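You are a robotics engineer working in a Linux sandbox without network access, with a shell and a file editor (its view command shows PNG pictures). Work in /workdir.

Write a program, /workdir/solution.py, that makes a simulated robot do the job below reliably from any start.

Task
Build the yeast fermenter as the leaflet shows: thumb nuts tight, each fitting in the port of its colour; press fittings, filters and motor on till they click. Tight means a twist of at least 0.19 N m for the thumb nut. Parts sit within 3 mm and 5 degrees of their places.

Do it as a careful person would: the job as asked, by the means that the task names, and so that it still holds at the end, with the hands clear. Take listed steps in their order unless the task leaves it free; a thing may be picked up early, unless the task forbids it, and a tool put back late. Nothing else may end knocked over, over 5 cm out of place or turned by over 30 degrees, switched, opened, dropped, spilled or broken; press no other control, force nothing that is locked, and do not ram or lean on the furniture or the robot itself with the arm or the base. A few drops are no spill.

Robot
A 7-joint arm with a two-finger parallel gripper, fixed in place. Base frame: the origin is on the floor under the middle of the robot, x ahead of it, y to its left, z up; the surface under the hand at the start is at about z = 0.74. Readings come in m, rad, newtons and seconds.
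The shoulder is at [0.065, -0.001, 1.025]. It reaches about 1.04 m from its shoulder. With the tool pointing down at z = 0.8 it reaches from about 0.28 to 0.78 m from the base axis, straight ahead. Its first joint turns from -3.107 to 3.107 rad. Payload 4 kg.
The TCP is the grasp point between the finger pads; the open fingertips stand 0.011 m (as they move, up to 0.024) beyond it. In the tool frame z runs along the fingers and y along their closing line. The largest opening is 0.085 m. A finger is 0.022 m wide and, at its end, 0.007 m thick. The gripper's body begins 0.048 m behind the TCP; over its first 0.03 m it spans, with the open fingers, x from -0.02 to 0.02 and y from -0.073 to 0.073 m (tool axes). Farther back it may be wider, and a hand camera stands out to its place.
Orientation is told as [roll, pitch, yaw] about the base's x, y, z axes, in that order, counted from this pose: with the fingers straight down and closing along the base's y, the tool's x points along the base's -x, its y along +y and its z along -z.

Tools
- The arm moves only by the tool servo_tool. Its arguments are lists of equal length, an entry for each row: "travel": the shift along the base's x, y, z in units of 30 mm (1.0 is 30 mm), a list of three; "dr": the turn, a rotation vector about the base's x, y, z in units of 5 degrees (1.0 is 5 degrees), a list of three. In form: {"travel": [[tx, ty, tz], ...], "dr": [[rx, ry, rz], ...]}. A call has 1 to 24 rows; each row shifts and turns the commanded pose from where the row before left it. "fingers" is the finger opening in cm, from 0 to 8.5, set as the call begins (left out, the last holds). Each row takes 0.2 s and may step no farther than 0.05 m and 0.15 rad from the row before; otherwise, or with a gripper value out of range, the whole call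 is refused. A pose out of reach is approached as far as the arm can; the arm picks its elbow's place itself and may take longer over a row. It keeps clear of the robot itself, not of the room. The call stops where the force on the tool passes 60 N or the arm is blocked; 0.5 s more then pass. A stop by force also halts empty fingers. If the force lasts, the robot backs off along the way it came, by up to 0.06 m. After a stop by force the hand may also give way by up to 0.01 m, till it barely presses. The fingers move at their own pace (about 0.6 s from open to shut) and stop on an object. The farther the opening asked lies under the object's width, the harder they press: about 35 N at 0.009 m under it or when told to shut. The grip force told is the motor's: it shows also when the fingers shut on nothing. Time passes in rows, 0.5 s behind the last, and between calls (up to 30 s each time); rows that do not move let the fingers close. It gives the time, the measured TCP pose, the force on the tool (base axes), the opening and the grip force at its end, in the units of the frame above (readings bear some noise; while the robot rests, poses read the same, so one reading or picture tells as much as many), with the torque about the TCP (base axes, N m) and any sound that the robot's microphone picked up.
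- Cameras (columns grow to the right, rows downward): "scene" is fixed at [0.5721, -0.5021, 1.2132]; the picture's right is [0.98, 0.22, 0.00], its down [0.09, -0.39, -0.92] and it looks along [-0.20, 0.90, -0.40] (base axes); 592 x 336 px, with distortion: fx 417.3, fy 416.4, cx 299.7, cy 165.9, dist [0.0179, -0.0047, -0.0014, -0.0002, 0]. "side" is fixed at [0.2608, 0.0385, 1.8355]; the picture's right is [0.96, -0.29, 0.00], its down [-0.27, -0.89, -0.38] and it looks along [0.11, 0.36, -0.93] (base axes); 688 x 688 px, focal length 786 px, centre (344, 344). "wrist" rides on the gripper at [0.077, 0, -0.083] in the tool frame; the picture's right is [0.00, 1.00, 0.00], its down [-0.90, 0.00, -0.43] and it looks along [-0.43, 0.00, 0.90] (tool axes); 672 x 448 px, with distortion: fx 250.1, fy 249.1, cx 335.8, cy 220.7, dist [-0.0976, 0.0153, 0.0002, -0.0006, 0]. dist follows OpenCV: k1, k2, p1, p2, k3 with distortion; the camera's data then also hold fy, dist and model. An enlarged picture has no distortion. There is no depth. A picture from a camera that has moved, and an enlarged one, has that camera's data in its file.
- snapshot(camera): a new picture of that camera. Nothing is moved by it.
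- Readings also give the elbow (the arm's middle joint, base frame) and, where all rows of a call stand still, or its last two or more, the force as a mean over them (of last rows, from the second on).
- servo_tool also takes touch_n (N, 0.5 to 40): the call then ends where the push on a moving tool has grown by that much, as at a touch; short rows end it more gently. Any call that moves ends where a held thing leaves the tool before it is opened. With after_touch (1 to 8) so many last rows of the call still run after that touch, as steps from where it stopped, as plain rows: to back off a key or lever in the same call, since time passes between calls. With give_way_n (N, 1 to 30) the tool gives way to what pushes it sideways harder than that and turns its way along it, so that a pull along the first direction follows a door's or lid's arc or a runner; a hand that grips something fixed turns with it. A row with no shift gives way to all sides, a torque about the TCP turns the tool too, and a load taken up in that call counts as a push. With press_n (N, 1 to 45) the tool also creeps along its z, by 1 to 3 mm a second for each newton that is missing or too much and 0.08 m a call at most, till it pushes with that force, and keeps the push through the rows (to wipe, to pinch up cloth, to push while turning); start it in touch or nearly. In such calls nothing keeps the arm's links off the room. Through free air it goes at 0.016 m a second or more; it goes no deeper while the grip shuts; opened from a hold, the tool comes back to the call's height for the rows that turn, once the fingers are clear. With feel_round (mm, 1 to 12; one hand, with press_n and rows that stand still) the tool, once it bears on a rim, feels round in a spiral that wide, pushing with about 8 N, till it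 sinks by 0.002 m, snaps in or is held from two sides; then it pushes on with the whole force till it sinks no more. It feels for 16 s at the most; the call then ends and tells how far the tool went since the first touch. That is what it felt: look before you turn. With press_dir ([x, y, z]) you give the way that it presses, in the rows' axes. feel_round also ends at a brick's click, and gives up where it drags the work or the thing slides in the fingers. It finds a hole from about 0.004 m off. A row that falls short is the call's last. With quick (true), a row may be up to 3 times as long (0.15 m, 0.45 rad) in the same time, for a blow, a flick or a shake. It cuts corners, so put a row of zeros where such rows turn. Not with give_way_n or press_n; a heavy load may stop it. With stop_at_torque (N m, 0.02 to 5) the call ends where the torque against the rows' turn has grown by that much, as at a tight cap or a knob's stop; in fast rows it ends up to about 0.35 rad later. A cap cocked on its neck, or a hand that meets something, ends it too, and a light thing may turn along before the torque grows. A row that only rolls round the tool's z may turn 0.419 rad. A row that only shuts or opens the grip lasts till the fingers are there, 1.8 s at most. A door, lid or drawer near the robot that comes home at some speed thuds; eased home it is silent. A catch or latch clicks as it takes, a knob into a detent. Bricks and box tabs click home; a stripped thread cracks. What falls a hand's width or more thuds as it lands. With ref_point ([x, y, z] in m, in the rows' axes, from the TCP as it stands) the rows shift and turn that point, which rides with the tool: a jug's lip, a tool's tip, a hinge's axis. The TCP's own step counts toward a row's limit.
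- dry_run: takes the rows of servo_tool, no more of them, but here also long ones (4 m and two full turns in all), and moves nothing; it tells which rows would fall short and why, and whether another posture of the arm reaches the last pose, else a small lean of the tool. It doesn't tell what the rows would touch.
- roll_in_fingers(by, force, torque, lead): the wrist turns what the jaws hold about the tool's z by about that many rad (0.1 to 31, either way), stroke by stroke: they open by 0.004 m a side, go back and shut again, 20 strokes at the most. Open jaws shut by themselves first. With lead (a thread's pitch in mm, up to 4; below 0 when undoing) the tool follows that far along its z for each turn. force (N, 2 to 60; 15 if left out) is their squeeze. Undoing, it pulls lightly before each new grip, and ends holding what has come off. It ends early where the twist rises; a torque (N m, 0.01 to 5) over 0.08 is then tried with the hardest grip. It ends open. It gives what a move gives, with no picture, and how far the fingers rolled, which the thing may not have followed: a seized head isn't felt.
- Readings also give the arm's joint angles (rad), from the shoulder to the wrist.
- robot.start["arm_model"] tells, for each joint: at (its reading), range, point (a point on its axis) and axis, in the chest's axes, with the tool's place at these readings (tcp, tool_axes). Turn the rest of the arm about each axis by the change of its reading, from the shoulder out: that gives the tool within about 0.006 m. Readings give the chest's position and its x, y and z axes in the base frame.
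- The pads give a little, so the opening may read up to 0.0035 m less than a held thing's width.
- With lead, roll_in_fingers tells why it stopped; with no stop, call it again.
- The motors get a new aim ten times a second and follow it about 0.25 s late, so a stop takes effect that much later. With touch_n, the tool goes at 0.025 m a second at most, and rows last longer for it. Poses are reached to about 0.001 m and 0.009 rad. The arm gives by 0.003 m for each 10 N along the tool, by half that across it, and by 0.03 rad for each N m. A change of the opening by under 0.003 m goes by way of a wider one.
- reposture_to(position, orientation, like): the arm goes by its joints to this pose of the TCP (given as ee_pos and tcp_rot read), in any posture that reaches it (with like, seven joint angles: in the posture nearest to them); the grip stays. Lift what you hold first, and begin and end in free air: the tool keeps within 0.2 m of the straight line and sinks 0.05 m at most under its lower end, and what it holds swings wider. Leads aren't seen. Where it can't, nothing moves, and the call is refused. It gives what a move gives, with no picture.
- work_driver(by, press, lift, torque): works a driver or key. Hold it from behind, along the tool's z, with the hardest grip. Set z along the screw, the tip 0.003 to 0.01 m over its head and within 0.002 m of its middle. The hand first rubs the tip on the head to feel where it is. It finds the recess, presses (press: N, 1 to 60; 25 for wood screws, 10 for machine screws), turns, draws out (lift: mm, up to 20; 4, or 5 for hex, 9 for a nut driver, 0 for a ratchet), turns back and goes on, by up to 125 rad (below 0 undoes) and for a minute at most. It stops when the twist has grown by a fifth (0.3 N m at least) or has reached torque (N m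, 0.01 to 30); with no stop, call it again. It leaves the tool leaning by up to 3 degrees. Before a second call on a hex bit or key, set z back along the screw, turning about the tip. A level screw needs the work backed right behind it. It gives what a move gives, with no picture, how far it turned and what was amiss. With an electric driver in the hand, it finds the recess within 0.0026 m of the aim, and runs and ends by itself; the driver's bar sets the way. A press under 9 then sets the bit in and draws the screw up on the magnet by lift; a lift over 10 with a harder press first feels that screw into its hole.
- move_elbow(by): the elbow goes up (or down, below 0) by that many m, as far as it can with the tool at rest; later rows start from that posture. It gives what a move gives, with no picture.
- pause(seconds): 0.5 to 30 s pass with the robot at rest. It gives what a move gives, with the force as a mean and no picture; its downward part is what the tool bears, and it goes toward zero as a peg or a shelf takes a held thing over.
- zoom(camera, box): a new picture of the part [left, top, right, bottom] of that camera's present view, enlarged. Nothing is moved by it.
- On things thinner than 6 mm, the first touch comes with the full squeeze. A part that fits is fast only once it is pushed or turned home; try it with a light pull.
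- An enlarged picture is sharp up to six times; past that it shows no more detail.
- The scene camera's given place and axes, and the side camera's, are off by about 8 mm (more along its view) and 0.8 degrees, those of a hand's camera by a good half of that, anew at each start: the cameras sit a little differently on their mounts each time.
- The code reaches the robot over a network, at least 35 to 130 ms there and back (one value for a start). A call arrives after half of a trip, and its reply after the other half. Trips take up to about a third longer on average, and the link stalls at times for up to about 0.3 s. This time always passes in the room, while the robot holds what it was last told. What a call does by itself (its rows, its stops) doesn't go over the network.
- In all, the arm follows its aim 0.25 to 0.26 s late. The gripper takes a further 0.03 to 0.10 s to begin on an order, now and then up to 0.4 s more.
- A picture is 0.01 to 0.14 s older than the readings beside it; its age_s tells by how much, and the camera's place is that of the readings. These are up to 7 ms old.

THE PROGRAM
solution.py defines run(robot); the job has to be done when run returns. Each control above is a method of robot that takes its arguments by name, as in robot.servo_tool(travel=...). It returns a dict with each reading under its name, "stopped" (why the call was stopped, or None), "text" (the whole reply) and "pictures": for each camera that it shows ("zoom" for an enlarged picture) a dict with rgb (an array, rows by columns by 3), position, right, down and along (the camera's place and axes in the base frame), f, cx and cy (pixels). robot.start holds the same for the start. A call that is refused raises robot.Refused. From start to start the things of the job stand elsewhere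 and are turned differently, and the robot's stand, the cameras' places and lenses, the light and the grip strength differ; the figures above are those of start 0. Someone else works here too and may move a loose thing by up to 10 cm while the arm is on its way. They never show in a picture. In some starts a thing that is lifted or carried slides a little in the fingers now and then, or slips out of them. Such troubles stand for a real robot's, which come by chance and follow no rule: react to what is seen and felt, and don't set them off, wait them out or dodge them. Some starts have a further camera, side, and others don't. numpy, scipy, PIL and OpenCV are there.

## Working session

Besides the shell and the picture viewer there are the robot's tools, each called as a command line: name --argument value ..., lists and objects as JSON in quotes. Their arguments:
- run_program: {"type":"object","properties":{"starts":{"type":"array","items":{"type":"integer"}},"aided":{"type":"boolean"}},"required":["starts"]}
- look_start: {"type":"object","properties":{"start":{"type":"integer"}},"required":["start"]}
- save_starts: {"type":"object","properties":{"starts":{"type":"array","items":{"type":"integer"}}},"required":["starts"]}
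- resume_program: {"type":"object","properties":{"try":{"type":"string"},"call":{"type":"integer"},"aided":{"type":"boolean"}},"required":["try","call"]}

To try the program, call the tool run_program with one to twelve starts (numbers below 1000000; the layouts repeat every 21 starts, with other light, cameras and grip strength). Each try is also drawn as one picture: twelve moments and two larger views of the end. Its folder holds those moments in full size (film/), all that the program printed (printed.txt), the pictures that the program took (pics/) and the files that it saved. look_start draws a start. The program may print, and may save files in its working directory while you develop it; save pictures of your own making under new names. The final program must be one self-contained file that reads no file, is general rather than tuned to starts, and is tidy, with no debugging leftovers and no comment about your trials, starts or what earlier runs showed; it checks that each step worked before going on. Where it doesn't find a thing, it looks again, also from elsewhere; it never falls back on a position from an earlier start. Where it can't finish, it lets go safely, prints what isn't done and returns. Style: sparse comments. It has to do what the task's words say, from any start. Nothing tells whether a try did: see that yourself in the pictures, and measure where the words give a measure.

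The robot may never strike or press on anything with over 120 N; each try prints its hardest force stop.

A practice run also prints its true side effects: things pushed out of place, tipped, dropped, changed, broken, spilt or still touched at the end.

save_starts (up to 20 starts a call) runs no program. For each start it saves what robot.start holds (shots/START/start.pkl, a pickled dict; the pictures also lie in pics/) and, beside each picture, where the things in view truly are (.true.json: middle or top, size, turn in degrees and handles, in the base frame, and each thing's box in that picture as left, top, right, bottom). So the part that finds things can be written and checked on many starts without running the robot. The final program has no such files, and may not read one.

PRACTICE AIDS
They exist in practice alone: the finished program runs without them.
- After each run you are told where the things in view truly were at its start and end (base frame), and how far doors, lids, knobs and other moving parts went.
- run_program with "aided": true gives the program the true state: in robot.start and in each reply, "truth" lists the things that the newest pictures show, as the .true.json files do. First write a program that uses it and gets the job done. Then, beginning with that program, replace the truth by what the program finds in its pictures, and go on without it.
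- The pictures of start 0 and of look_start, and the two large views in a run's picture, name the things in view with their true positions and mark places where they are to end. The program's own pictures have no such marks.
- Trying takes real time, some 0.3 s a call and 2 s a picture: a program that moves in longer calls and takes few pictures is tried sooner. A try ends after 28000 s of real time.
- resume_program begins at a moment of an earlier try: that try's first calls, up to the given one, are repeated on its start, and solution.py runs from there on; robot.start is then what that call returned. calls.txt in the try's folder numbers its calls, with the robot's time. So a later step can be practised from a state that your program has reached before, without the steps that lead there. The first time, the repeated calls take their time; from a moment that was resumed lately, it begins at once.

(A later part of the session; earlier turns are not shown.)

```bash
cd /workdir; cat src/c_vision.py src/d_arm.py
```

```text
# ---------------------------------------------------------------- pictures

CAMERA = Pose([76.8, 0.0, -83.06], spin([0.0, np.radians(-25.5), 0.0]) @ turn(np.pi / 2))


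def fingertips(opening):
    """How far the fingertips stand beyond the TCP."""
    return np.sqrt(57.15 ** 2 - (opening / 2 - 5.5) ** 2) - 33.0


def in_hand_body(points, opening):
    x, y, back = abs(points[..., 0]), abs(points[..., 1]) - opening / 2, fingertips(opening) - points[..., 2]
    pads = (x < 12) & (y > -0.4) & (y < 15) & (back > -1)
    links = (x < 21) & (y > -1.5 - 0.6 * np.maximum(back - 40, 0) * (opening > 20)) & (back > 36)
    links &= (y < 24 + 1.3 * (back - 36)) & (y + opening / 2 < 78)
    return pads | links | ((x < 22) & (y + opening / 2 < 45) & (points[..., 2] < -46))


class Lens:
    def __init__(self, picture):
        self.focal = np.float32([picture["f"], picture.get("fy", picture["f"])])
        self.centre = np.float32([picture["cx"] - 0.5, picture["cy"] - 0.5])
        self.dist = picture.get("dist")
        self.size = np.array(picture["rgb"].shape[1::-1])

    def project(self, points):
        depth = np.maximum(points[..., 2], 1e-3)
        x, y = points[..., 0] / depth, points[..., 1] / depth
        if self.dist is not None:
            k1, k2, p1, p2, k3 = self.dist
            x, y = np.clip(x, -50, 50), np.clip(y, -50, 50)
            r2 = x * x + y * y
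            k = 1 + r2 * (k1 + r2 * (k2 + r2 * k3))
            x, y = x * k + 2 * p1 * x * y + p2 * (r2 + 2 * x * x), y * k + p1 * (r2 + 2 * y * y) + 2 * p2 * x * y
        return np.stack([x * self.focal[0] + self.centre[0], y * self.focal[1] + self.centre[1]], -1)

    def shows(self, pixels, border=3):
        return ((pixels > border) & (pixels < self.size - 1 - border)).all(-1)


def camera_axes(picture):
    u, _, vt = np.linalg.svd(np.column_stack([picture["right"], picture["down"], picture["along"]]))
    return u @ vt


def sample(image, pixels, how=cv2.INTER_LINEAR):
    pixels = np.clip(pixels, -9, 9999).astype(np.float32)
    return cv2.remap(image, pixels, None, how, borderMode=cv2.BORDER_CONSTANT)


def edge_directions(image, floor):
    """Doubled-angle direction of the colour gradient, of length near 1 on any clear edge."""
    gx, gy = (cv2.Sobel(image, cv2.CV_32F, *order, scale=1 / 8) for order in ((1, 0), (0, 1)))
    xx, yy, xy = (cv2.transform(a * b, np.ones((1, 3), np.float32)) for a, b in ((gx, gx), (gy, gy), (gx, gy)))
    strength = xx + yy + floor ** 2
    return cv2.merge([(xx - yy) / strength, 2 * xy / strength])


@lru_cache(maxsize=6)
def smoothed(view):
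    return cv2.GaussianBlur(view.rgb.astype(np.float32), (0, 0), 0.7)


@lru_cache(maxsize=3)
def edge_field(view, blur):
    return cv2.GaussianBlur(edge_directions(smoothed(view), 2.0), (0, 0), max(blur, 0.5))


class View:
    """A wrist picture, with the hand's pose and the camera's place on the hand."""

    def __init__(self, picture, hand, mount, opening):
        self.rgb, self.lens, self.hand, self.opening = picture["rgb"], Lens(picture), hand, opening
        self.mount(mount)

    def mount(self, mount):
        self.camera = self.hand @ mount
        self.to_camera = self.camera.inv()

    def project(self, points):
        return self.lens.project(self.to_camera(points))

    def scale(self, point):
        return self.lens.focal[0] / max(self.to_camera(point)[2], 20.0)

    def shows(self, points):
        """Which of the points lie in the picture, and not behind the hand."""
        shown = self.lens.shows(self.project(points))
        out = points[shown] - self.camera.p
        depths = np.minimum(np.linspace(30, 170, 36), np.linalg.norm(out, axis=1, keepdims=True) - 0.6)
        rays = self.camera.p + unit(out)[:, None] * depths[..., None]
        shown[shown] = ~in_hand_body(self.hand.inv()(rays), self.opening).any(1)
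        return shown

    def outline(self, model, pose, hiding=()):
        """The model's edges that this view should show, in the model's axes."""
        points, tangents = model.edges(pose.inv()(self.camera.p))
        rays = sight_lines(pose(points), self.camera.p)
        seen = self.shows(pose(points))
        for other, place in hiding:
            seen &= ~other.holds(place.inv()(rays)).any(1)
        return points[seen], tangents[seen]

    def normals(self, points, tangents):
        pixels = self.project(points)
        along = unit(self.project(points + 0.05 * tangents) - pixels)
        return pixels, np.stack([-along[..., 1], along[..., 0]], -1)

    def agreement(self, points, tangents, places, blur):
        """For each row of places, how well edges run there as they do at the points."""
        n = self.normals(points, tangents)[1]
        seen = sample(edge_field(self, round(blur, 1)), self.lens.project(places))
        return seen[..., 0] @ (n[:, 0] ** 2 - n[:, 1] ** 2) + seen[..., 1] @ (2 * n[:, 0] * n[:, 1])

    def snap(self, points, tangents, reach):
        """The nearest strong edge across each point: pixels, normals and weights."""
        pixels, n = self.normals(points, tangents)
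        along = np.stack([n[:, 1], -n[:, 0]], 1)
        steps = np.arange(-np.ceil(1.5 * reach) - 1, np.ceil(1.5 * reach) + 1.1, 0.5)
        across = pixels[:, None] + n[:, None] * steps[:, None]
        colours = sum(sample(smoothed(self), across + along[:, None] * k, cv2.INTER_CUBIC) for k in (-1.5, 0, 1.5)) / 3
        slope, steps = np.linalg.norm(colours[:, 2:] - colours[:, :-2], axis=2), steps[1:-1]
        peak = np.zeros(slope.shape, bool)
        peak[:, 1:-1] = (slope[:, 1:-1] >= slope[:, 2:]) & (slope[:, 1:-1] > slope[:, :-2])
        peak &= self.lens.shows(across[:, 1:-1], 2)
        best = (peak * np.sqrt(slope) * np.exp(-0.5 * (steps / reach) ** 2)).argmax(1).clip(1, len(steps) - 2)
        rows = np.arange(len(best))
        before, top, after = (slope[rows, best + k] for k in (-1, 0, 1))
        offset = steps[best] + 0.25 * (before - after) / np.minimum(before - 2 * top + after, -1e-6)
        found = peak[rows, best]
        return pixels + n * np.where(found, offset, 0)[:, None], n, found * np.clip((top - 1.0) / 3, 0, 1)


def settle(residuals, x, weights, tolerance):
    """Robust least squares; x is in units of its prior spread."""
    for _ in range(3):
        r = residuals(x)
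        J = np.stack([(residuals(x + 1e-3 * e) - r) / 1e-3 for e in np.eye(len(x))], 1)
        w = weights / (1 + (r / tolerance) ** 2) ** 2
        x = x - np.linalg.solve(J.T @ (J * w[:, None]) + np.eye(len(x)), J.T @ (w * r) + x)
    return x


class Freedom:
    """How far a pose may be off: shifts and turns in the given axes, about a pivot."""

    def __init__(self, pose, spread, axes=np.eye(3), pivot=None):
        self.pose, self.spread, self.axes = pose, np.array(spread, float), axes
        self.pivot = pose.p if pivot is None else pivot

    def at(self, change):
        return self.pose.turned(self.axes @ change[3:], self.pivot).shifted(self.axes @ change[:3])

    def scores(self, views, model, changes, blur, hiding=()):
        R = spin(changes[:, 3:] @ self.axes.T)
        origins = R @ (self.pose.p - self.pivot) + self.pivot + changes[:, :3] @ self.axes.T
        score = np.zeros(len(changes))
        for view in views:
            points, tangents = view.outline(model, self.pose, hiding)
            if len(points):
                stride = 1 + len(points) // 200
                points, tangents = points[::stride], tangents[::stride]
                turns = (view.to_camera.R @ R @ self.pose.R).astype(np.float32)
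                places = (turns.reshape(-1, 3) @ points.T.astype(np.float32)).reshape(len(R), 3, -1)
                places += view.to_camera(origins)[..., None]
                score += stride * view.agreement(self.pose(points), tangents @ self.pose.R.T, np.swapaxes(places, 1, 2),
                                                 blur * view.scale(self.pose(points.mean(0))))
        return score


def grid(*ranges):
    """All combinations of changes, from a (reach, step) or None for each of the six freedoms."""
    axes = [np.zeros(1) if r is None else np.arange(-int(r[0] / r[1]), int(r[0] / r[1]) + 1) * r[1] for r in ranges]
    return np.stack(np.meshgrid(*axes, indexing="ij"), -1).reshape(-1, 6)


def refine(views, model, freedom, change, hiding=(), reaches=(1.2, 0.7, 0.4, 0.3)):
    """Pulls the model onto the edges; gives its pose and the share of its edges that are there."""
    x = change / np.maximum(freedom.spread, 1e-9)
    shown = [(view, *view.outline(model, freedom.at(change), hiding)) for view in views]
    shown = [(view, points, tangents) for view, points, tangents in shown if len(points) > 15]
    if not shown:
        return freedom.pose, 0.0
    scales = [view.scale(freedom.at(change)(points.mean(0))) for view, points, _ in shown]
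    for reach in reaches:
        pose = freedom.at(x * freedom.spread)
        snapped = [view.snap(pose(points), tangents @ pose.R.T, max(reach * scale, 1.2))
                   for (view, points, tangents), scale in zip(shown, scales)]

        def residuals(x):
            moved = freedom.at(x * freedom.spread)
            return np.concatenate([((view.project(moved(points)) - pixels) * n).sum(1) / max(0.3 * scale, 1.0)
                                   for (view, points, _), (pixels, n, _), scale in zip(shown, snapped, scales)])

        weights = np.concatenate([w for _, _, w in snapped])
        x = settle(residuals, x, weights, max(reach / 0.3, 1.0))
    return freedom.at(x * freedom.spread), float(np.mean(weights * (abs(residuals(x)) < 0.9)))


def fit(views, model, freedom, changes=None, blur=0.6, hiding=(), tries=3):
    """Refines the best few of the changes."""
    starts = [np.zeros(6)]
    if changes is not None:
        score, lever = freedom.scores(views, model, changes, blur, hiding), 0.4 * model.height + model.radius
        starts = []
        while len(starts) < tries and score.max() > -np.inf:
            starts.append(changes[score.argmax()])
            score[(abs(changes - starts[-1]) * np.repeat([1, lever], 3)).max(1) < 3.5 * blur] = -np.inf
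    return max((refine(views, model, freedom, start, hiding) for start in starts), key=lambda found: found[1])


def calibrate(views, model, pose, mount):
    """The camera's place on the hand, from several views of one still thing."""
    spread = np.array([6, 6, 9, 0.01, 0.01, 0.01, 5, 5, 0.5, 0, 0, 0.05])
    freedom = Freedom(pose, spread[6:])

    def apply(x):
        change = x * spread
        moved = mount @ Pose(change[:3], spin(change[3:6]))
        for view in views:
            view.mount(moved)
        return moved, freedom.at(change[6:])

    # Each view is matched by itself first, since the camera's error displaces the thing differently in each.
    x, snapped, shown = np.zeros(12), [], []
    for view in views:
        alone = Freedom(pose, [9, 9, 9, 0.02, 0.02, 0.05])
        seen, _ = fit([view], model, alone, grid((15, 1.5), (15, 1.5), (6, 6), None, None, (0.04, 0.04)), 1.1)
        shown.append(view.outline(model, seen))
        snapped.append(view.snap(seen(shown[-1][0]), shown[-1][1] @ seen.R.T, 1.5))

    def residuals(x):
        seen = apply(x)[1]
        return np.concatenate([((view.project(seen(points)) - pixels) * n).sum(1)
                               for view, (points, _), (pixels, n, _) in zip(views, shown, snapped)])

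    for tolerance in (50, 6, 2, 1, 1):
        weights = np.concatenate([w for _, _, w in snapped])
        x = settle(residuals, x, weights, tolerance)
        moved, seen = apply(x)
        if tolerance <= 2:
            snapped = [view.snap(seen(points), tangents @ seen.R.T, 1.3) for view, (points, tangents) in zip(views, shown)]
    still = Freedom(seen, np.zeros(6))
    return moved, seen, min(refine([view], model, still, np.zeros(6), reaches=(0.3,))[1] for view in views)


# ---------------------------------------------------------------- the arm

SHOULDER = np.array([60.0, 0.0, 1025.0])
UPPER_ARM, FOREARM, WRIST = 420.8, 314.4, 309.5


def wrist_roll(hand):
    """About what the last joint reads at this pose."""
    return wrap(np.pi + hand.yaw - bearing(hand.p - SHOULDER))


def reach_margin(hand):
    """How far the pose lies inside the arm's reach."""
    out = hand.p - WRIST * hand.R[:, 2] - SHOULDER
    length = np.linalg.norm(out)
    bend = np.arccos(np.clip((length ** 2 + FOREARM ** 2 - UPPER_ARM ** 2) / (2 * length * FOREARM), -1, 1))
    forearm = polar(1.0, bearing(out)) * np.cos(slope := np.arcsin(out[2] / length) - bend) + UP * np.sin(slope)
    flex = np.arccos(np.clip(forearm @ hand.R[:, 2], -1, 1))
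    return min(UPPER_ARM + FOREARM - 8 - length, length - 255, 200 * (2.0 - flex))


def hand_cloud(opening):
    """Points on the outside of the hand, in tool axes."""
    tip, half = fingertips(opening), opening / 2
    finger = [(11, half, tip - 36), (11, half, tip), (11, half + 7, tip), (11, half + 13.5, tip - 8),
              (11, half + 14, tip - 30), (19, half + 16, tip - 38), (14, half + 34, tip - 42),
              (14, 64 + 0.13 * opening, -62), (14, 64 + 0.13 * opening, -85)]
    knuckle = [(19, half + 1, tip - 38), (19, 13, -48), (20, 0, -48), (38, 0, -78)]
    points = [straight(np.multiply(a, [sx, sy, 1.0]), np.multiply(b, [sx, sy, 1.0]) + 1e-3, 7)[0]
              for chain in (finger, knuckle) for a, b in zip(chain, chain[1:]) for sx in (-1, 0, 1) for sy in (-1, 1)]
    points += [np.multiply(finger[1:3], [sx, sy, 1]) for sx in (-1, 1) for sy in (-1, 1)]
    around = np.arange(24) * np.pi / 12
    points += [polar(r, around, z) for r, z in ((40, -80), (44, -110), (47, -150), (48, -200), (48, -260))]
    points += [np.array([(x, y, z) for x in np.linspace(45, 100, 7) for y in np.linspace(-20, 20, 5) for z in (-66, -110)])]
    return np.concatenate(points)


def beside(points, obstacles):
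    """How far each point lies beside and above each upright capsule (x1, y1, x2, y2, radius, top)."""
    o = np.array(obstacles).reshape(-1, 6)
    run = o[:, 2:4] - o[:, :2]

    def side(points):
        q = points[:, None, :2] - o[:, :2]
        t = np.clip((q * run).sum(-1) / ((run * run).sum(-1) + 1e-9), 0, 1)
        return np.linalg.norm(q - t[..., None] * run, axis=-1) - o[:, 4]

    middle = points.mean(0)
    near = side(middle[None])[0] < np.hypot(*(points - middle)[:, :2].T).max() + 30
    near &= o[:, 5] > points[:, 2].min() - 30
    o, run = o[near], run[near]
    return side(points), points[:, 2:] - o[:, 5]


def clearance(points, obstacles):
    side, above = beside(points, obstacles)
    apart = np.where((side > 0) & (above > 0), np.hypot(side, above), np.maximum(side, above))
    return apart.min(initial=30.0)


def rise_needed(points, obstacles):
    side, above = beside(points, obstacles)
    return np.max(18 - above[side < 20], initial=BENCH + 30 - points[:, 2].min())


def paced(corners, step):
    """Rows along a chain of poses, with a gentle start and stop."""
    pairs = list(zip(corners, corners[1:]))
    turns = [twist(b.R @ a.R.T) for a, b in pairs]
    costs = [max(np.linalg.norm(b.p - a.p) / step, np.linalg.norm(w) / 0.14, 1e-6) for (a, b), w in zip(pairs, turns)]
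    marks = np.concatenate([[0], np.cumsum(costs)])
    if marks[-1] < 0.01:
        return []
    shares = np.ones(int(np.ceil(marks[-1])) + 1)
    shares[[0, -1]] = 0.5
    poses = []
    for mark in np.cumsum(shares) / shares.sum() * marks[-1]:
        k = min(np.searchsorted(marks, mark), len(pairs)) - 1
        (a, b), s = pairs[k], (mark - marks[k]) / costs[k]
        poses.append(Pose(a.p + (b.p - a.p) * s, spin(turns[k] * s) @ a.R))
    return poses


class Arm:
    def __init__(self, robot):
        self.robot, self.reply = robot, robot.start
        self.aim = self.hand
        self.mount = CAMERA
        self.lens = Lens(robot.start["pictures"]["wrist"])
        self.heard = ""

    @property
    def hand(self):
        R = Rotation.from_euler("xyz", self.reply["tcp_rot"]).as_matrix() @ FINGERS_DOWN
        return Pose(np.array(self.reply["ee_pos"]) * 1000, R)

    @property
    def opening(self):
        return self.reply["grip_width"] * 1000

    @property
    def force(self):
        return np.array(self.reply.get("mean force", self.reply["force"]))

    def call(self, control, **arguments):
        try:
            self.reply = getattr(self.robot, control)(**arguments)
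        except self.robot.Refused as refusal:
            raise Trouble(f"{control} was refused: {refusal}") from None
        self.heard += self.reply["text"]
        return self.reply

    def follow(self, poses, opening=None, **options):
        """Moves through the poses, one to a row; tells why it stopped short, if it did."""
        if opening is not None:
            options["fingers"] = float(np.clip(opening, 0, 85)) / 10
        for first in range(0, len(poses), 24):
            chain = [self.aim, *poses[first:first + 24]]
            self.call("servo_tool", **options,
                      travel=[((b.p - a.p) / 30).tolist() for a, b in zip(chain, chain[1:])],
                      dr=[(twist(b.R @ a.R.T) / np.radians(5)).tolist() for a, b in zip(chain, chain[1:])])
            hand, self.aim = self.hand, chain[-1]
            if (self.reply["stopped"] or "press_n" in options or abs(hand.p - self.aim.p).max() > 3
                    or abs(twist(hand.R @ self.aim.R.T)).max() > 0.03):
                self.aim = hand
            if self.reply["stopped"]:
                break
        return self.reply["stopped"]

    def line(self, goal, step=40.0, rest=0, **options):
        start = self.aim
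        shift, rotation = goal.p - start.p, twist(goal.R @ start.R.T)
        rows = int(max(1, np.ceil(np.linalg.norm(shift) / step), np.ceil(np.linalg.norm(rotation) / 0.12)))
        poses = [Pose(start.p + shift * k / rows, spin(rotation * k / rows) @ start.R) for k in range(1, rows + 1)]
        return self.follow(poses + [goal] * rest, **options)

    def fingers(self, opening):
        self.follow([self.aim], opening)

    def settle_at(self, goal, tolerance):
        """Goes to the goal and takes out what the arm misses it by, sideways."""
        if self.aim.p[2] - goal.p[2] > 25:
            self.descend(self.aim.p[2] - goal.p[2] - 15, 8)
        self.line(goal, 20, rest=2)
        for _ in range(4):
            miss = (goal.p - self.hand.p) * [1, 1, 0]
            if abs(miss).max() < tolerance:
                break
            self.line(self.aim.shifted(0.7 * miss), rest=2)

    def descend(self, depth, touch):
        """Straight down, slowly at both ends, till the hand touches; tells if it did."""
        slow = np.arange(0.0, 12.0, 2.0)
        depths = np.unique(np.clip(np.concatenate([slow + 2, np.arange(12, depth - 10, 30), depth - slow]), 0, depth))
        return self.follow([self.aim.raised(-d) for d in depths], touch_n=touch)

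    def way(self, goal, height):
        """Poses across to the goal, no lower than the height, turning the way that the wrist allows."""
        start = self.aim
        roll = self.reply["joint angles"][6]
        roll += wrap(wrist_roll(start) - roll)
        swing = wrap(bearing(goal.p - SHOULDER) - bearing(start.p - SHOULDER))
        yaw = wrist_roll(goal) - roll + swing
        leans = [turn(-pose.yaw) @ pose.R for pose in (start, goal)]
        tipping = twist(leans[1] @ leans[0].T)
        poses = []
        for s in np.linspace(0, 1, 31):
            p = start.p + (goal.p - start.p) * s
            pose = Pose([*p[:2], max(p[2], height)], turn(start.yaw + yaw * s) @ spin(tipping * s) @ leans[0])
            outward = polar(2.0, bearing(p - SHOULDER)) * (1 if gap(p, SHOULDER) < 400 else -1)
            for _ in range(80):
                if reach_margin(pose) < 0:
                    pose = pose.shifted(outward)
            poses.append(pose)
        return poses

    def travel(self, goal, body, obstacles, step=44.0, **options):
        """Up as far as the body (points in tool axes) needs to pass the obstacles, across and down."""
        height = 0.0
        for _ in range(4):
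            way = self.way(goal, height)
            needed = [pose.p[2] + rise for pose in way if (rise := rise_needed(pose(body), obstacles)) > 0.5]
            if not needed:
                break
            height = max(needed)
        rows = paced([self.aim, way[0]], step) + paced(way, step) + paced([way[-1], goal], step)
        if self.follow(rows + [goal] * 3, **options):
            raise Trouble(f"the arm stopped on its way: {self.reply['stopped']}")
        if abs(self.reply["joint angles"][2]) > 0.6:
            self.call("move_elbow", by=0.3)
            self.aim = self.hand
            self.line(goal, rest=3)

    def reposture(self, goals):
        """Goes to the first goal that it can, with the elbow up and the wrist in the middle of its range."""
        for goal in goals:
            like = [float(bearing(goal.p - SHOULDER)), 0.3, 0.0, 1.4, 0.0, 1.3, float(wrist_roll(goal))]
            orientation = Rotation.from_matrix(goal.R @ FINGERS_DOWN).as_euler("xyz")
            with suppress(Trouble):
                self.call("reposture_to", position=(goal.p / 1000).tolist(), orientation=orientation.tolist(), like=like)
                self.aim = self.hand
                return

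    def view_of(self, points):
        """A wrist picture, enlarged to show just these points."""
        pixels = self.lens.project((self.hand @ self.mount).inv()(points))
        low, high = np.clip(pixels.min(0), 0, self.lens.size), np.clip(pixels.max(0), 0, self.lens.size)
        return self.view((low + high) / 2 / self.lens.size, np.clip(((high - low) / self.lens.size).max(), 1 / 6, 1))

    def view(self, middle=(0.5, 0.5), share=1.0):
        if share > 0.95:
            picture = self.robot.snapshot(camera="wrist")["pictures"]["wrist"]
        else:
            middle = np.clip(middle, share / 2, 1 - share / 2)
            box = np.concatenate([(middle + side * share / 2) * self.lens.size for side in (-1, 1)])
            picture = self.robot.zoom(camera="wrist", box=box.round().astype(int).tolist())["pictures"]["zoom"]
        return View(picture, Pose(self.hand.p, camera_axes(picture) @ CAMERA.R.T), self.mount, self.opening)
```

```bash
cd /workdir; cat src/e_search.py; sed -n 1,260p src/f_job.py
```

```text
# ---------------------------------------------------------------- finding things

HUES = dict(red=(3, 11), orange=(24, 10), yellow=(47, 12), green=(132, 26), blue=(218, 22))
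BENCH_COLOUR = np.float32([86, 104, 88])


def ramp(value, low, high):
    return np.clip((value - low) / (high - low), 0, 1)


def greenness(rgb):
    return 1 - (rgb[..., 0] + rgb[..., 2]) / (2 * rgb[..., 1] + 1)


def white_balance(views):
    """Gains that bring the bench to its usual colour."""
    pixels = np.concatenate([view.rgb[::8, ::8].reshape(-1, 3) for view in views]).astype(np.float32)
    bench = pixels[(greenness(pixels) > 0.08) & (pixels[:, 1] > 45)]
    return BENCH_COLOUR / np.median(bench, 0) if len(bench) > 100 else np.ones(3, np.float32)


def likeness(rgb, colour):
    """From 0 to 1, how well balanced pixels match a named colour."""
    hue, saturation, value = cv2.split(cv2.cvtColor(rgb, cv2.COLOR_RGB2HSV))
    if colour == "black":
        return ramp(value, 85, 65)
    if colour == "white":
        return ramp(value, 65, 95) * ramp(saturation, 0.28, 0.2) * ramp(greenness(rgb), 0.08, 0.05)
    middle, spread = HUES[colour]
    off = 180 - abs(abs(hue - middle) - 180)
    return ramp(off, spread + 4, spread - 2) * ramp(saturation, 0.27, 0.38) * ramp(value, 30, 45)


def colour_matches(views, points, colour, gains):
    """The mean likeness at each point, over the views that show it."""
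    shown = np.array([view.shows(points) for view in views])
    matches = [likeness(sample(smoothed(view), view.project(points)[None]) * gains, colour)[0] for view in views]
    return (shown * matches).sum(0) / np.maximum(shown.sum(0), 1)


def matched(image, kernel):
    return fftconvolve(image, kernel, "same")


class Look(NamedTuple):
    """What marks a standing thing from above: rims (radius, height), and a face (colour, inner, outer, height)."""
    rims: tuple
    face: tuple = ()


class Map:
    """Pictures laid flat on level planes over a square of the bench."""
    CELL, BLOCK = 1.25, 8

    def __init__(self, views, middle, reach, gains):
        self.views, self.gains = views, gains
        blocks = int(np.ceil(reach / self.CELL / self.BLOCK))
        steps = (np.arange(2 * blocks) - blocks + 0.5) * self.BLOCK * self.CELL
        self.points = np.stack(np.broadcast_arrays(middle[0] + steps, middle[1] + steps[:, None], 0.0), -1)
        self.corner = self.points[0, 0] - np.array([1, 1, 0]) * (self.BLOCK - 1) / 2 * self.CELL
        self.size = 2 * blocks * self.BLOCK

    def layer(self, z, feature, depth):
        """The mean of a feature of the pictures, as they show the plane at this height."""
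        total, count = np.zeros((depth, self.size, self.size), np.float32), np.full((self.size, self.size), 0.25, np.float32)
        points = self.points + z * UP
        for view in self.views:
            shown = view.shows(points).astype(np.uint8)
            x, y, w, h = cv2.boundingRect(shown)
            if min(w, h) < 2:
                continue
            pixels = cv2.resize(view.project(points[y:y + h, x:x + w]).astype(np.float32), (w * self.BLOCK, h * self.BLOCK))
            weight = cv2.resize(np.pad(np.float32(shown[y:y + h, x:x + w]), 1), None, fx=self.BLOCK, fy=self.BLOCK)
            weight = ramp(weight[self.BLOCK:-self.BLOCK, self.BLOCK:-self.BLOCK], 0.7, 1.0)
            flat = cv2.GaussianBlur(cv2.transform(np.float32(sample(view.rgb, pixels)), np.diag(self.gains)), (0, 0), 0.8)
            area = np.s_[..., y * self.BLOCK:(y + h) * self.BLOCK, x * self.BLOCK:(x + w) * self.BLOCK]
            total[area] += weight * np.array(cv2.split(feature(flat)))
            count[area] += weight
        return total / count

    def colour(self, z, colour):
        return self.layer(z, lambda flat: likeness(flat, colour), 1)[0]

    def point(self, cell, z):
        return self.corner + [cell[0] * self.CELL, cell[1] * self.CELL, z]

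    def around(self, radius):
        steps = np.arange(-int(radius / self.CELL), int(radius / self.CELL) + 1, dtype=np.float32) * self.CELL
        return np.hypot(steps, steps[:, None]), np.arctan2(steps[:, None], steps)

    @lru_cache(maxsize=2)
    def scores(self, look, z, blur):
        score = 0.0
        for height in {height for _, height in look.rims}:
            directions = self.layer(z + height, lambda flat: edge_directions(flat, 2.0), 2)
            radii = [radius for radius, level in look.rims if level == height]
            out, angle = self.around(max(radii) + 3 * blur)
            bands = [np.exp(-0.5 * ((out - radius) / blur) ** 2) for radius in radii]
            band = sum(band / band.sum() for band in bands) / len(look.rims)
            score += matched(directions[0], band * np.cos(2 * angle)) + matched(directions[1], band * np.sin(2 * angle))
        if look.face:
            colour, inner, outer, height = look.face
            out = self.around(outer)[0]
            face = np.float32((out >= inner) & (out <= outer))
            score *= matched(self.colour(z + height, colour), face / face.sum())
        return score

    def candidates(self, look, z, taken, blur):
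        """The likeliest places for a thing standing at this height, away from the taken (point, radius) spots."""
        score, found = self.scores(look, z, blur).copy(), []
        for point, radius in taken:
            cv2.circle(score, np.round((point - self.corner)[:2] / self.CELL).astype(int), int(radius / self.CELL), -1, -1)
        for _ in range(6):
            _, best, _, cell = cv2.minMaxLoc(score)
            if best < max(0.06, 0.45 * found[0][0] if found else 0):
                break
            found.append((best, self.point(cell, z)))
            cv2.circle(score, cell, int(max(8, look.rims[0][0] / 2) / self.CELL), -1, -1)
        return found

    def card(self, base):
        """Capsules over the leaflet, which leans back from the front edge of the largest pale patch behind the base."""
        pale = cv2.blur(self.colour(BENCH, "white"), (17, 17)) > 0.5
        patches = cv2.findContours(pale.astype(np.uint8), cv2.RETR_EXTERNAL, cv2.CHAIN_APPROX_SIMPLE)[0]
        middles = [base.inv()(self.point(patch[:, 0].mean(0), BENCH)) for patch in patches]
        patches = [patch for patch, (x, y, _) in zip(patches, middles) if y > 140 and x < 0.4 * y]
        if not patches:
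            return []
        hull = cv2.approxPolyDP(cv2.convexHull(max(patches, key=cv2.contourArea)), 8, True)[:, 0]
        corners = np.array([self.point(cell, 0.0) for cell in hull])
        a, b = max(zip(corners, np.roll(corners, -1, 0)), key=lambda edge: (edge[1] - edge[0]) @ base.R[:, 0])
        back = np.cross(UP, unit(b - a))
        return [(*(a + d * back)[:2], *(b + d * back)[:2], 10, BENCH + min(2.1 * (d + 10), 290)) for d in range(8, 170, 18)]


# ---------------------------------------------------------------- the parts

BLOCK_TOP, RACK_TOP = 32.0, 122.0
FLOOR = Model(solid((200, -200), (200, 0)))


class Part:
    """A loose part. The fingertips reach down to `floor` on it and close across `width`, `off` from its axis.

    It rests at one of the heights `rests` over the bench, in a stand whose top is at `stand`.
    Its shape repeats after a turn by `period`, or is round.
    """

    def __init__(self, name, model, look, width, floor, pad=10.0, off=0.0, play=12.0, period=0.0,
                 rests=(0.0,), stand=0.0, trust=0.55):
        self.name, self.model, self.look, self.period, self.trust = name, model, look, period, trust
        self.width, self.floor, self.pad, self.off, self.opening = width, floor, pad, off, width + play
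        self.rests, self.stand = rests, stand
        self.pose, self.sunk, self.placed = None, 0.0, False

    def sunk_at(self, point):
        return max(BENCH + self.stand - point[2], 0.0) if point[2] > BENCH + 2 else 0.0

    def rest(self, pose):
        self.pose, self.sunk, self.placed = pose, self.sunk_at(pose.p), False

    def grip(self, yaw, tilt, side=1):
        R = hand_axes(yaw, tilt)
        height = self.floor + self.pad * np.cos(tilt) + 11 * abs(np.sin(tilt))
        point = self.pose([0, 0, height]) + side * self.off * R[:, 1]
        return Pose(point - (fingertips(self.width) - self.pad) * R[:, 2], R)

    @property
    def above_tips(self):
        return self.model.height - self.floor

    def hiding(self, pose, sunk):
        return [(FLOOR, pose.raised(sunk - 0.5))] if sunk else []

    def bounds(self, pose, margin, sunk=0.0):
        around = np.arange(16) * np.pi / 8
        heights = np.linspace(sunk - margin / 2, self.model.height + margin / 2, 4)
        return pose(polar(self.model.radius + margin, around, heights[:, None]).reshape(-1, 3))


def kit():
    """The parts, in the order in which they are best told apart."""
    def probe(colour, model):
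        return Part(colour + " probe", model, Look(((9.1, 134),), (colour, 0, 8, 134)), 18, 106, 12, rests=(22,), stand=RACK_TOP)

    def air_filter(colour):
        return Part(colour + " filter", FILTER, Look(((15, 28.7),), (colour, 6, 13, 30)), 30, 11, rests=(8, 0))

    def impeller(name):
        return Part(name, IMPELLER, Look(((17.5, 8), (8.6, 14), (4.5, 14)), ("white", 10, 16, 8)), 48, 2.5, 6,
                    play=14, period=np.pi / 3, rests=(8, 0))

    def nut(name):
        return Part(name, NUT, Look(((12.7, 16.5), (3.2, 16.5)), ("black", 0, 11, 16.5)), 25.5, 4, 7, play=16, trust=0.45)

    parts = [
        Part("base", BASE, Look(((90, 21), (60.5, 22), (55.3, 22)), ("white", 65, 85, 22)), 0, 0, period=2 * np.pi, trust=0.45),
        Part("head plate", PLATE, Look(((66, 8), (15, 28)), ("white", 52, 64, 8)), 30, 12, 9, play=9, period=2 * np.pi),
        Part("gasket", GASKET, Look(((64.7, 12), (55.5, 12)), ("red", 57, 63, 12)), 9.5, 2.5, 6, 60, 18, trust=0.3),
        Part("cage", CAGE, Look(((54.5, 95.5), (51.5, 95.5), (54.5, 15.5))), 3, 86, 5, 53, 18, np.pi / 2, trust=0.45),
        Part("glass", GLASS, Look(((60, 120), (60, 0))), 4, 95, 12, 58, 16, trust=0.3),
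        Part("motor", MOTOR, Look(((20, 73), (5.8, 81)), ("black", 8, 17, 75)), 40, 48, 13, trust=0.45),
        probe("yellow", THIN_PROBE), probe("green", PROBE), probe("red", PROBE),
        Part("sparger", SPARGER, Look(((9.1, 144),), ("blue", 5, 8, 144)), 18, 116, 12, rests=(12,), stand=RACK_TOP),
        air_filter("orange"), air_filter("blue"), impeller("lower impeller"), impeller("upper impeller"),
        Part("plug", PLUG, Look(((9.1, 44),), ("white", 0, 8, 44)), 18, 25, rests=(10, 0), stand=BLOCK_TOP),
        Part("spacer", SPACER, Look(((8, 28), (4.5, 28)), ("white", 5, 7.5, 28)), 16, 5, play=16, rests=(8, 0)),
        Part("condenser", CONDENSER, Look(((11, 73), (4, 81))), 22, 46, 12, rests=(10,), stand=BLOCK_TOP),
        Part("shaft", SHAFT, Look(((7, 34), (4, 131))), 8, 105, 15, play=22, rests=(4,), stand=BLOCK_TOP),
        nut("nut 1"), nut("nut 2"), nut("nut 3")]
    return {part.name: part for part in parts}


def capsule(a, b, radius, top):
    return (a[0], a[1], b[0], b[1], radius, top)


def stand_under(parts, overhang, radius, top):
    points = [part.pose.p for part in parts if part.pose and part.sunk]
    if len(points) < 2:
        return []
    a, b = max(((a, b) for a in points for b in points), key=lambda ends: gap(*ends))
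    return [capsule(a - overhang * unit(b - a), b + overhang * unit(b - a), radius, BENCH + top)]


# ---------------------------------------------------------------- looking and moving

class Bench:
    """Knows where the things are, and moves the hand among them."""

    def __init__(self, robot):
        self.arm = Arm(robot)
        self.parts = kit()
        self.base, self.glass, self.plate = (self.parts[name] for name in ("base", "glass", "head plate"))
        self.stands, self.gains = [], None
        self.held, self.in_hand = None, None

    def obstacles(self, but=None):
        found = list(self.stands)
        for part in self.parts.values():
            if part.pose and part not in (but, self.held) and not (part.placed and part.off):
                found += [capsule(part.pose(at), part.pose(at), r, part.pose(at)[2] + z) for at, r, z in part.model.posts]
        return found

    def travel(self, goal, opening=None):
        body = hand_cloud(max(self.arm.opening, opening or 0))[::2]
        if self.held:
            body = np.concatenate([body, self.held.bounds(self.in_hand, 0)])
        # Loose things are passed at a height that also clears them if they have been moved.
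        loose = [capsule(part.pose.p, part.pose.p, part.model.radius + 100, part.pose.p[2] + part.model.height)
                 for part in self.parts.values() if part.pose and not (part.placed or part.sunk or part in (self.held, self.base))]
        self.arm.travel(goal, body, self.obstacles() + loose, 36 if self.held else 44, opening=opening)

    def choose(self, candidates, opening, but=None, lift=30.0):
        """The best of (hand pose, extra cost) by reach, room around the hand and wrist angle."""
        cloud, obstacles, best, least = hand_cloud(opening), self.obstacles(but), None, np.inf
        for hand, cost in candidates:
            roll = abs(wrist_roll(hand))
            margin = min(reach_margin(hand), reach_margin(hand.raised(lift)))
            cost += 0.6 * max(15 - margin, 0) + 5 * roll + 60 * max(roll - 2.1, 0)
            if margin < 0 or roll > 2.75 or cost > least:
                continue
            points = hand(cloud)
            room = min(clearance(points, obstacles), 20 if points[:, 2].min() > BENCH + 1 else 0)
            cost += 1.2 * (20 - room) + 25 * max(4 - room, 0)
            if room > 0.5 and cost < least:
                best, least = hand, cost
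        if best is None:
            raise Trouble("there is no way to reach it")
        return best

    def camera_at(self, azimuth, radius, height, tilt):
        R = hand_axes(azimuth + np.pi, np.radians(tilt))
        return Pose(SHOULDER * [1, 1, 0] + polar(radius, azimuth, BENCH + height) - R @ CAMERA.p, R)

    def scan(self, *place):
        """Pictures of all that shows ahead of the fingers."""
        self.travel(self.camera_at(*place), None if self.held else 85)
        return [self.arm.view((across, 0.29), 0.5) for across in (0.29, 0.71)]

    def survey(self, shift=0.0):
        middle = bearing(self.base.pose.p - SHOULDER) + shift
        far = [(middle + np.radians(side), 500, 400, 27) for side in (-39, -13, 13, 39)]
        near = [(middle + np.radians(side), 430, 390, 0) for side in (42, 14, -14, -42)]
        return [view for place in far + near for view in self.scan(*place)]

    def facing(self, part, views, point):
        """The turn that suits a part standing at the point."""
        if part is self.plate:
            yaws = np.radians(np.arange(0, 360, 4))
            rims = polar(8.5, np.arange(6) * np.pi / 3)
            matches = [colour_matches(views, np.concatenate([Pose(point, turn(yaw))(PORTS[colour] + rims) for yaw in yaws]),
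                                      colour, self.gains) for colour in HUES]
            return yaws[np.sum(matches, 0).reshape(len(yaws), -1).sum(1).argmax()]
        changes = grid((2, 2), (2, 2), None, None, None, (0.1, 0.033))
        sectors = np.arange(0, part.period - 0.01, np.pi / 15)
        scores = [Freedom(Pose(point, turn(yaw)), np.zeros(6)).scores(views, part.model, changes, 1.2) for yaw in sectors]
        return max(((s.max(), yaw + changes[s.argmax(), 5]) for s, yaw in zip(scores, sectors)), default=(0, 0))[1]

    def tint(self, part, views, pose):
        """How well the part's face has its colour."""
        if not part.look.face:
            return 1.0
        colour, inner, outer, z = part.look.face
        points = pose(polar((inner + outer) / 2, np.arange(16) * np.pi / 8, z))
        shown = np.any([view.shows(points) for view in views], 0)
        return colour_matches(views, points, colour, self.gains)[shown].mean() if shown.any() else 0.5

    def merit(self, part, views, pose, share):
        """Above 1 where the part is surely there."""
        return share * (0.4 + 0.6 * self.tint(part, views, pose)) / part.trust

    def examine(self, part, views, point, slack):
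        """The merit and pose of the part, standing about at the point."""
        sunk = part.sunk_at(point)
        bounds = part.bounds(Pose(point), 0, sunk)
        worth = {view: view.shows(bounds).mean() ** 2 * view.scale(point) for view in views}
        views = [view for view in sorted(worth, key=worth.get)[-1 if slack > 5 else -3:] if worth[view]]
        if not views:
            return 0.0, None
        pose = Pose(point, turn(self.facing(part, views, point)))
        freedom = Freedom(pose, [slack, slack, slack if slack > 5 else 0.3, 0, 0, 0.1 if part.period else 0])
        changes = grid((slack, slack / 4), (slack, slack / 4), None, None, None, (0.06, 0.03) if part.period else None)
        pose, share = fit(views, part.model, freedom, changes, slack / 5, part.hiding(pose, sunk), 1)
        return self.merit(part, views, pose, share), Pose([*pose.p[:2], point[2]], pose.R)

    def find(self, part, chart, slack=3.0):
        """Looks for the part all over the map; tells if it is there."""
        taken = [(other.pose.p, other.model.radius * (0.8 if other is self.plate else 1) + 0.5 * part.model.radius)
                 for other in self.parts.values() if other.pose and other is not part and other is not self.held]
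        points = (point for z in part.rests for _, point in chart.candidates(part.look, BENCH + z, taken, slack / 3))
        best, most = None, 0.8
        for point in points:
            merit, pose = self.examine(part, chart.views, point, slack)
            if merit > most:
                best, most = pose, merit
            if most > 1.2:
                break
        if best:
            part.rest(best)
        return bool(best)

    def find_base(self):
        start = bearing(self.arm.hand.p - SHOULDER)
        self.arm.reposture([self.camera_at(start + side, radius, 490, 8) for side in (0, 0.2, -0.2) for radius in (500, 540)])
        for side in np.radians([0, 40, -40, 80, -80]):
            views = self.scan(start + side, 500, 490, 8)
            self.gains = white_balance(views)
            if self.find(self.base, Map(views, polar(500, start + side), 560, self.gains), 8.0):
                return
        raise Trouble("the base is nowhere to be seen")

    def calibrate(self):
        """Finds the camera's true place on the hand by looking at the head plate from all round."""
        pose, views = self.plate.pose, []
        for roll, x, y, z in ((0, 0, 0, 110), (1.6, 0, 0, 110), (0.8, 0, 170, 205), (-0.8, 0, -170, 205),
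                              (-1.6, 0, 0, 110), (0, -60, 0, 205)):
            R = hand_axes(bearing(pose.p - SHOULDER) + np.pi + roll)
            self.travel(Pose(pose.p + R @ [x, y, 0] + z * UP, R), 40)
            views.append(self.arm.view_of(self.plate.bounds(pose, 15)))
        mount, pose, share = calibrate(views, PLATE, pose, self.arm.mount)
        if share > 0.65:
            self.arm.mount = mount
            self.plate.rest(Pose([*pose.p[:2], BENCH], pose.R))
        return share > 0.65

    def chart(self, views):
        for view in views:
            view.mount(self.arm.mount)
        self.gains = white_balance(views)
        return Map(views, self.base.pose.p + polar(20, bearing(self.base.pose.p - SHOULDER)), 540, self.gains)

    def take_stock(self):
        self.find_base()
        for shift in (0.0, 0.2, -0.2):
            views = self.survey(shift)
            if self.find(self.plate, self.chart(views), 8.0) and self.calibrate():
                break
        else:
            raise Trouble("the head plate could not be measured")
        for shift in (0.2, -0.2, None):
            chart = self.chart(views)
            for part in self.parts.values():
                if part.pose is None or part is self.base:
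                    self.find(part, chart)
            missing = [name for name, part in self.parts.items() if part.pose is None]
            if not missing or shift is None:
                break
            views = self.survey(shift)
        rack = [self.parts[name] for name in ("red probe", "green probe", "yellow probe", "sparger")]
        block = [self.parts[name] for name in ("shaft", "condenser", "plug")]
        self.stands = stand_under(rack, 22, 18, RACK_TOP) + stand_under(block, 10, 28, BLOCK_TOP)
        self.measure_base()
        self.stands += chart.card(self.base.pose)
```

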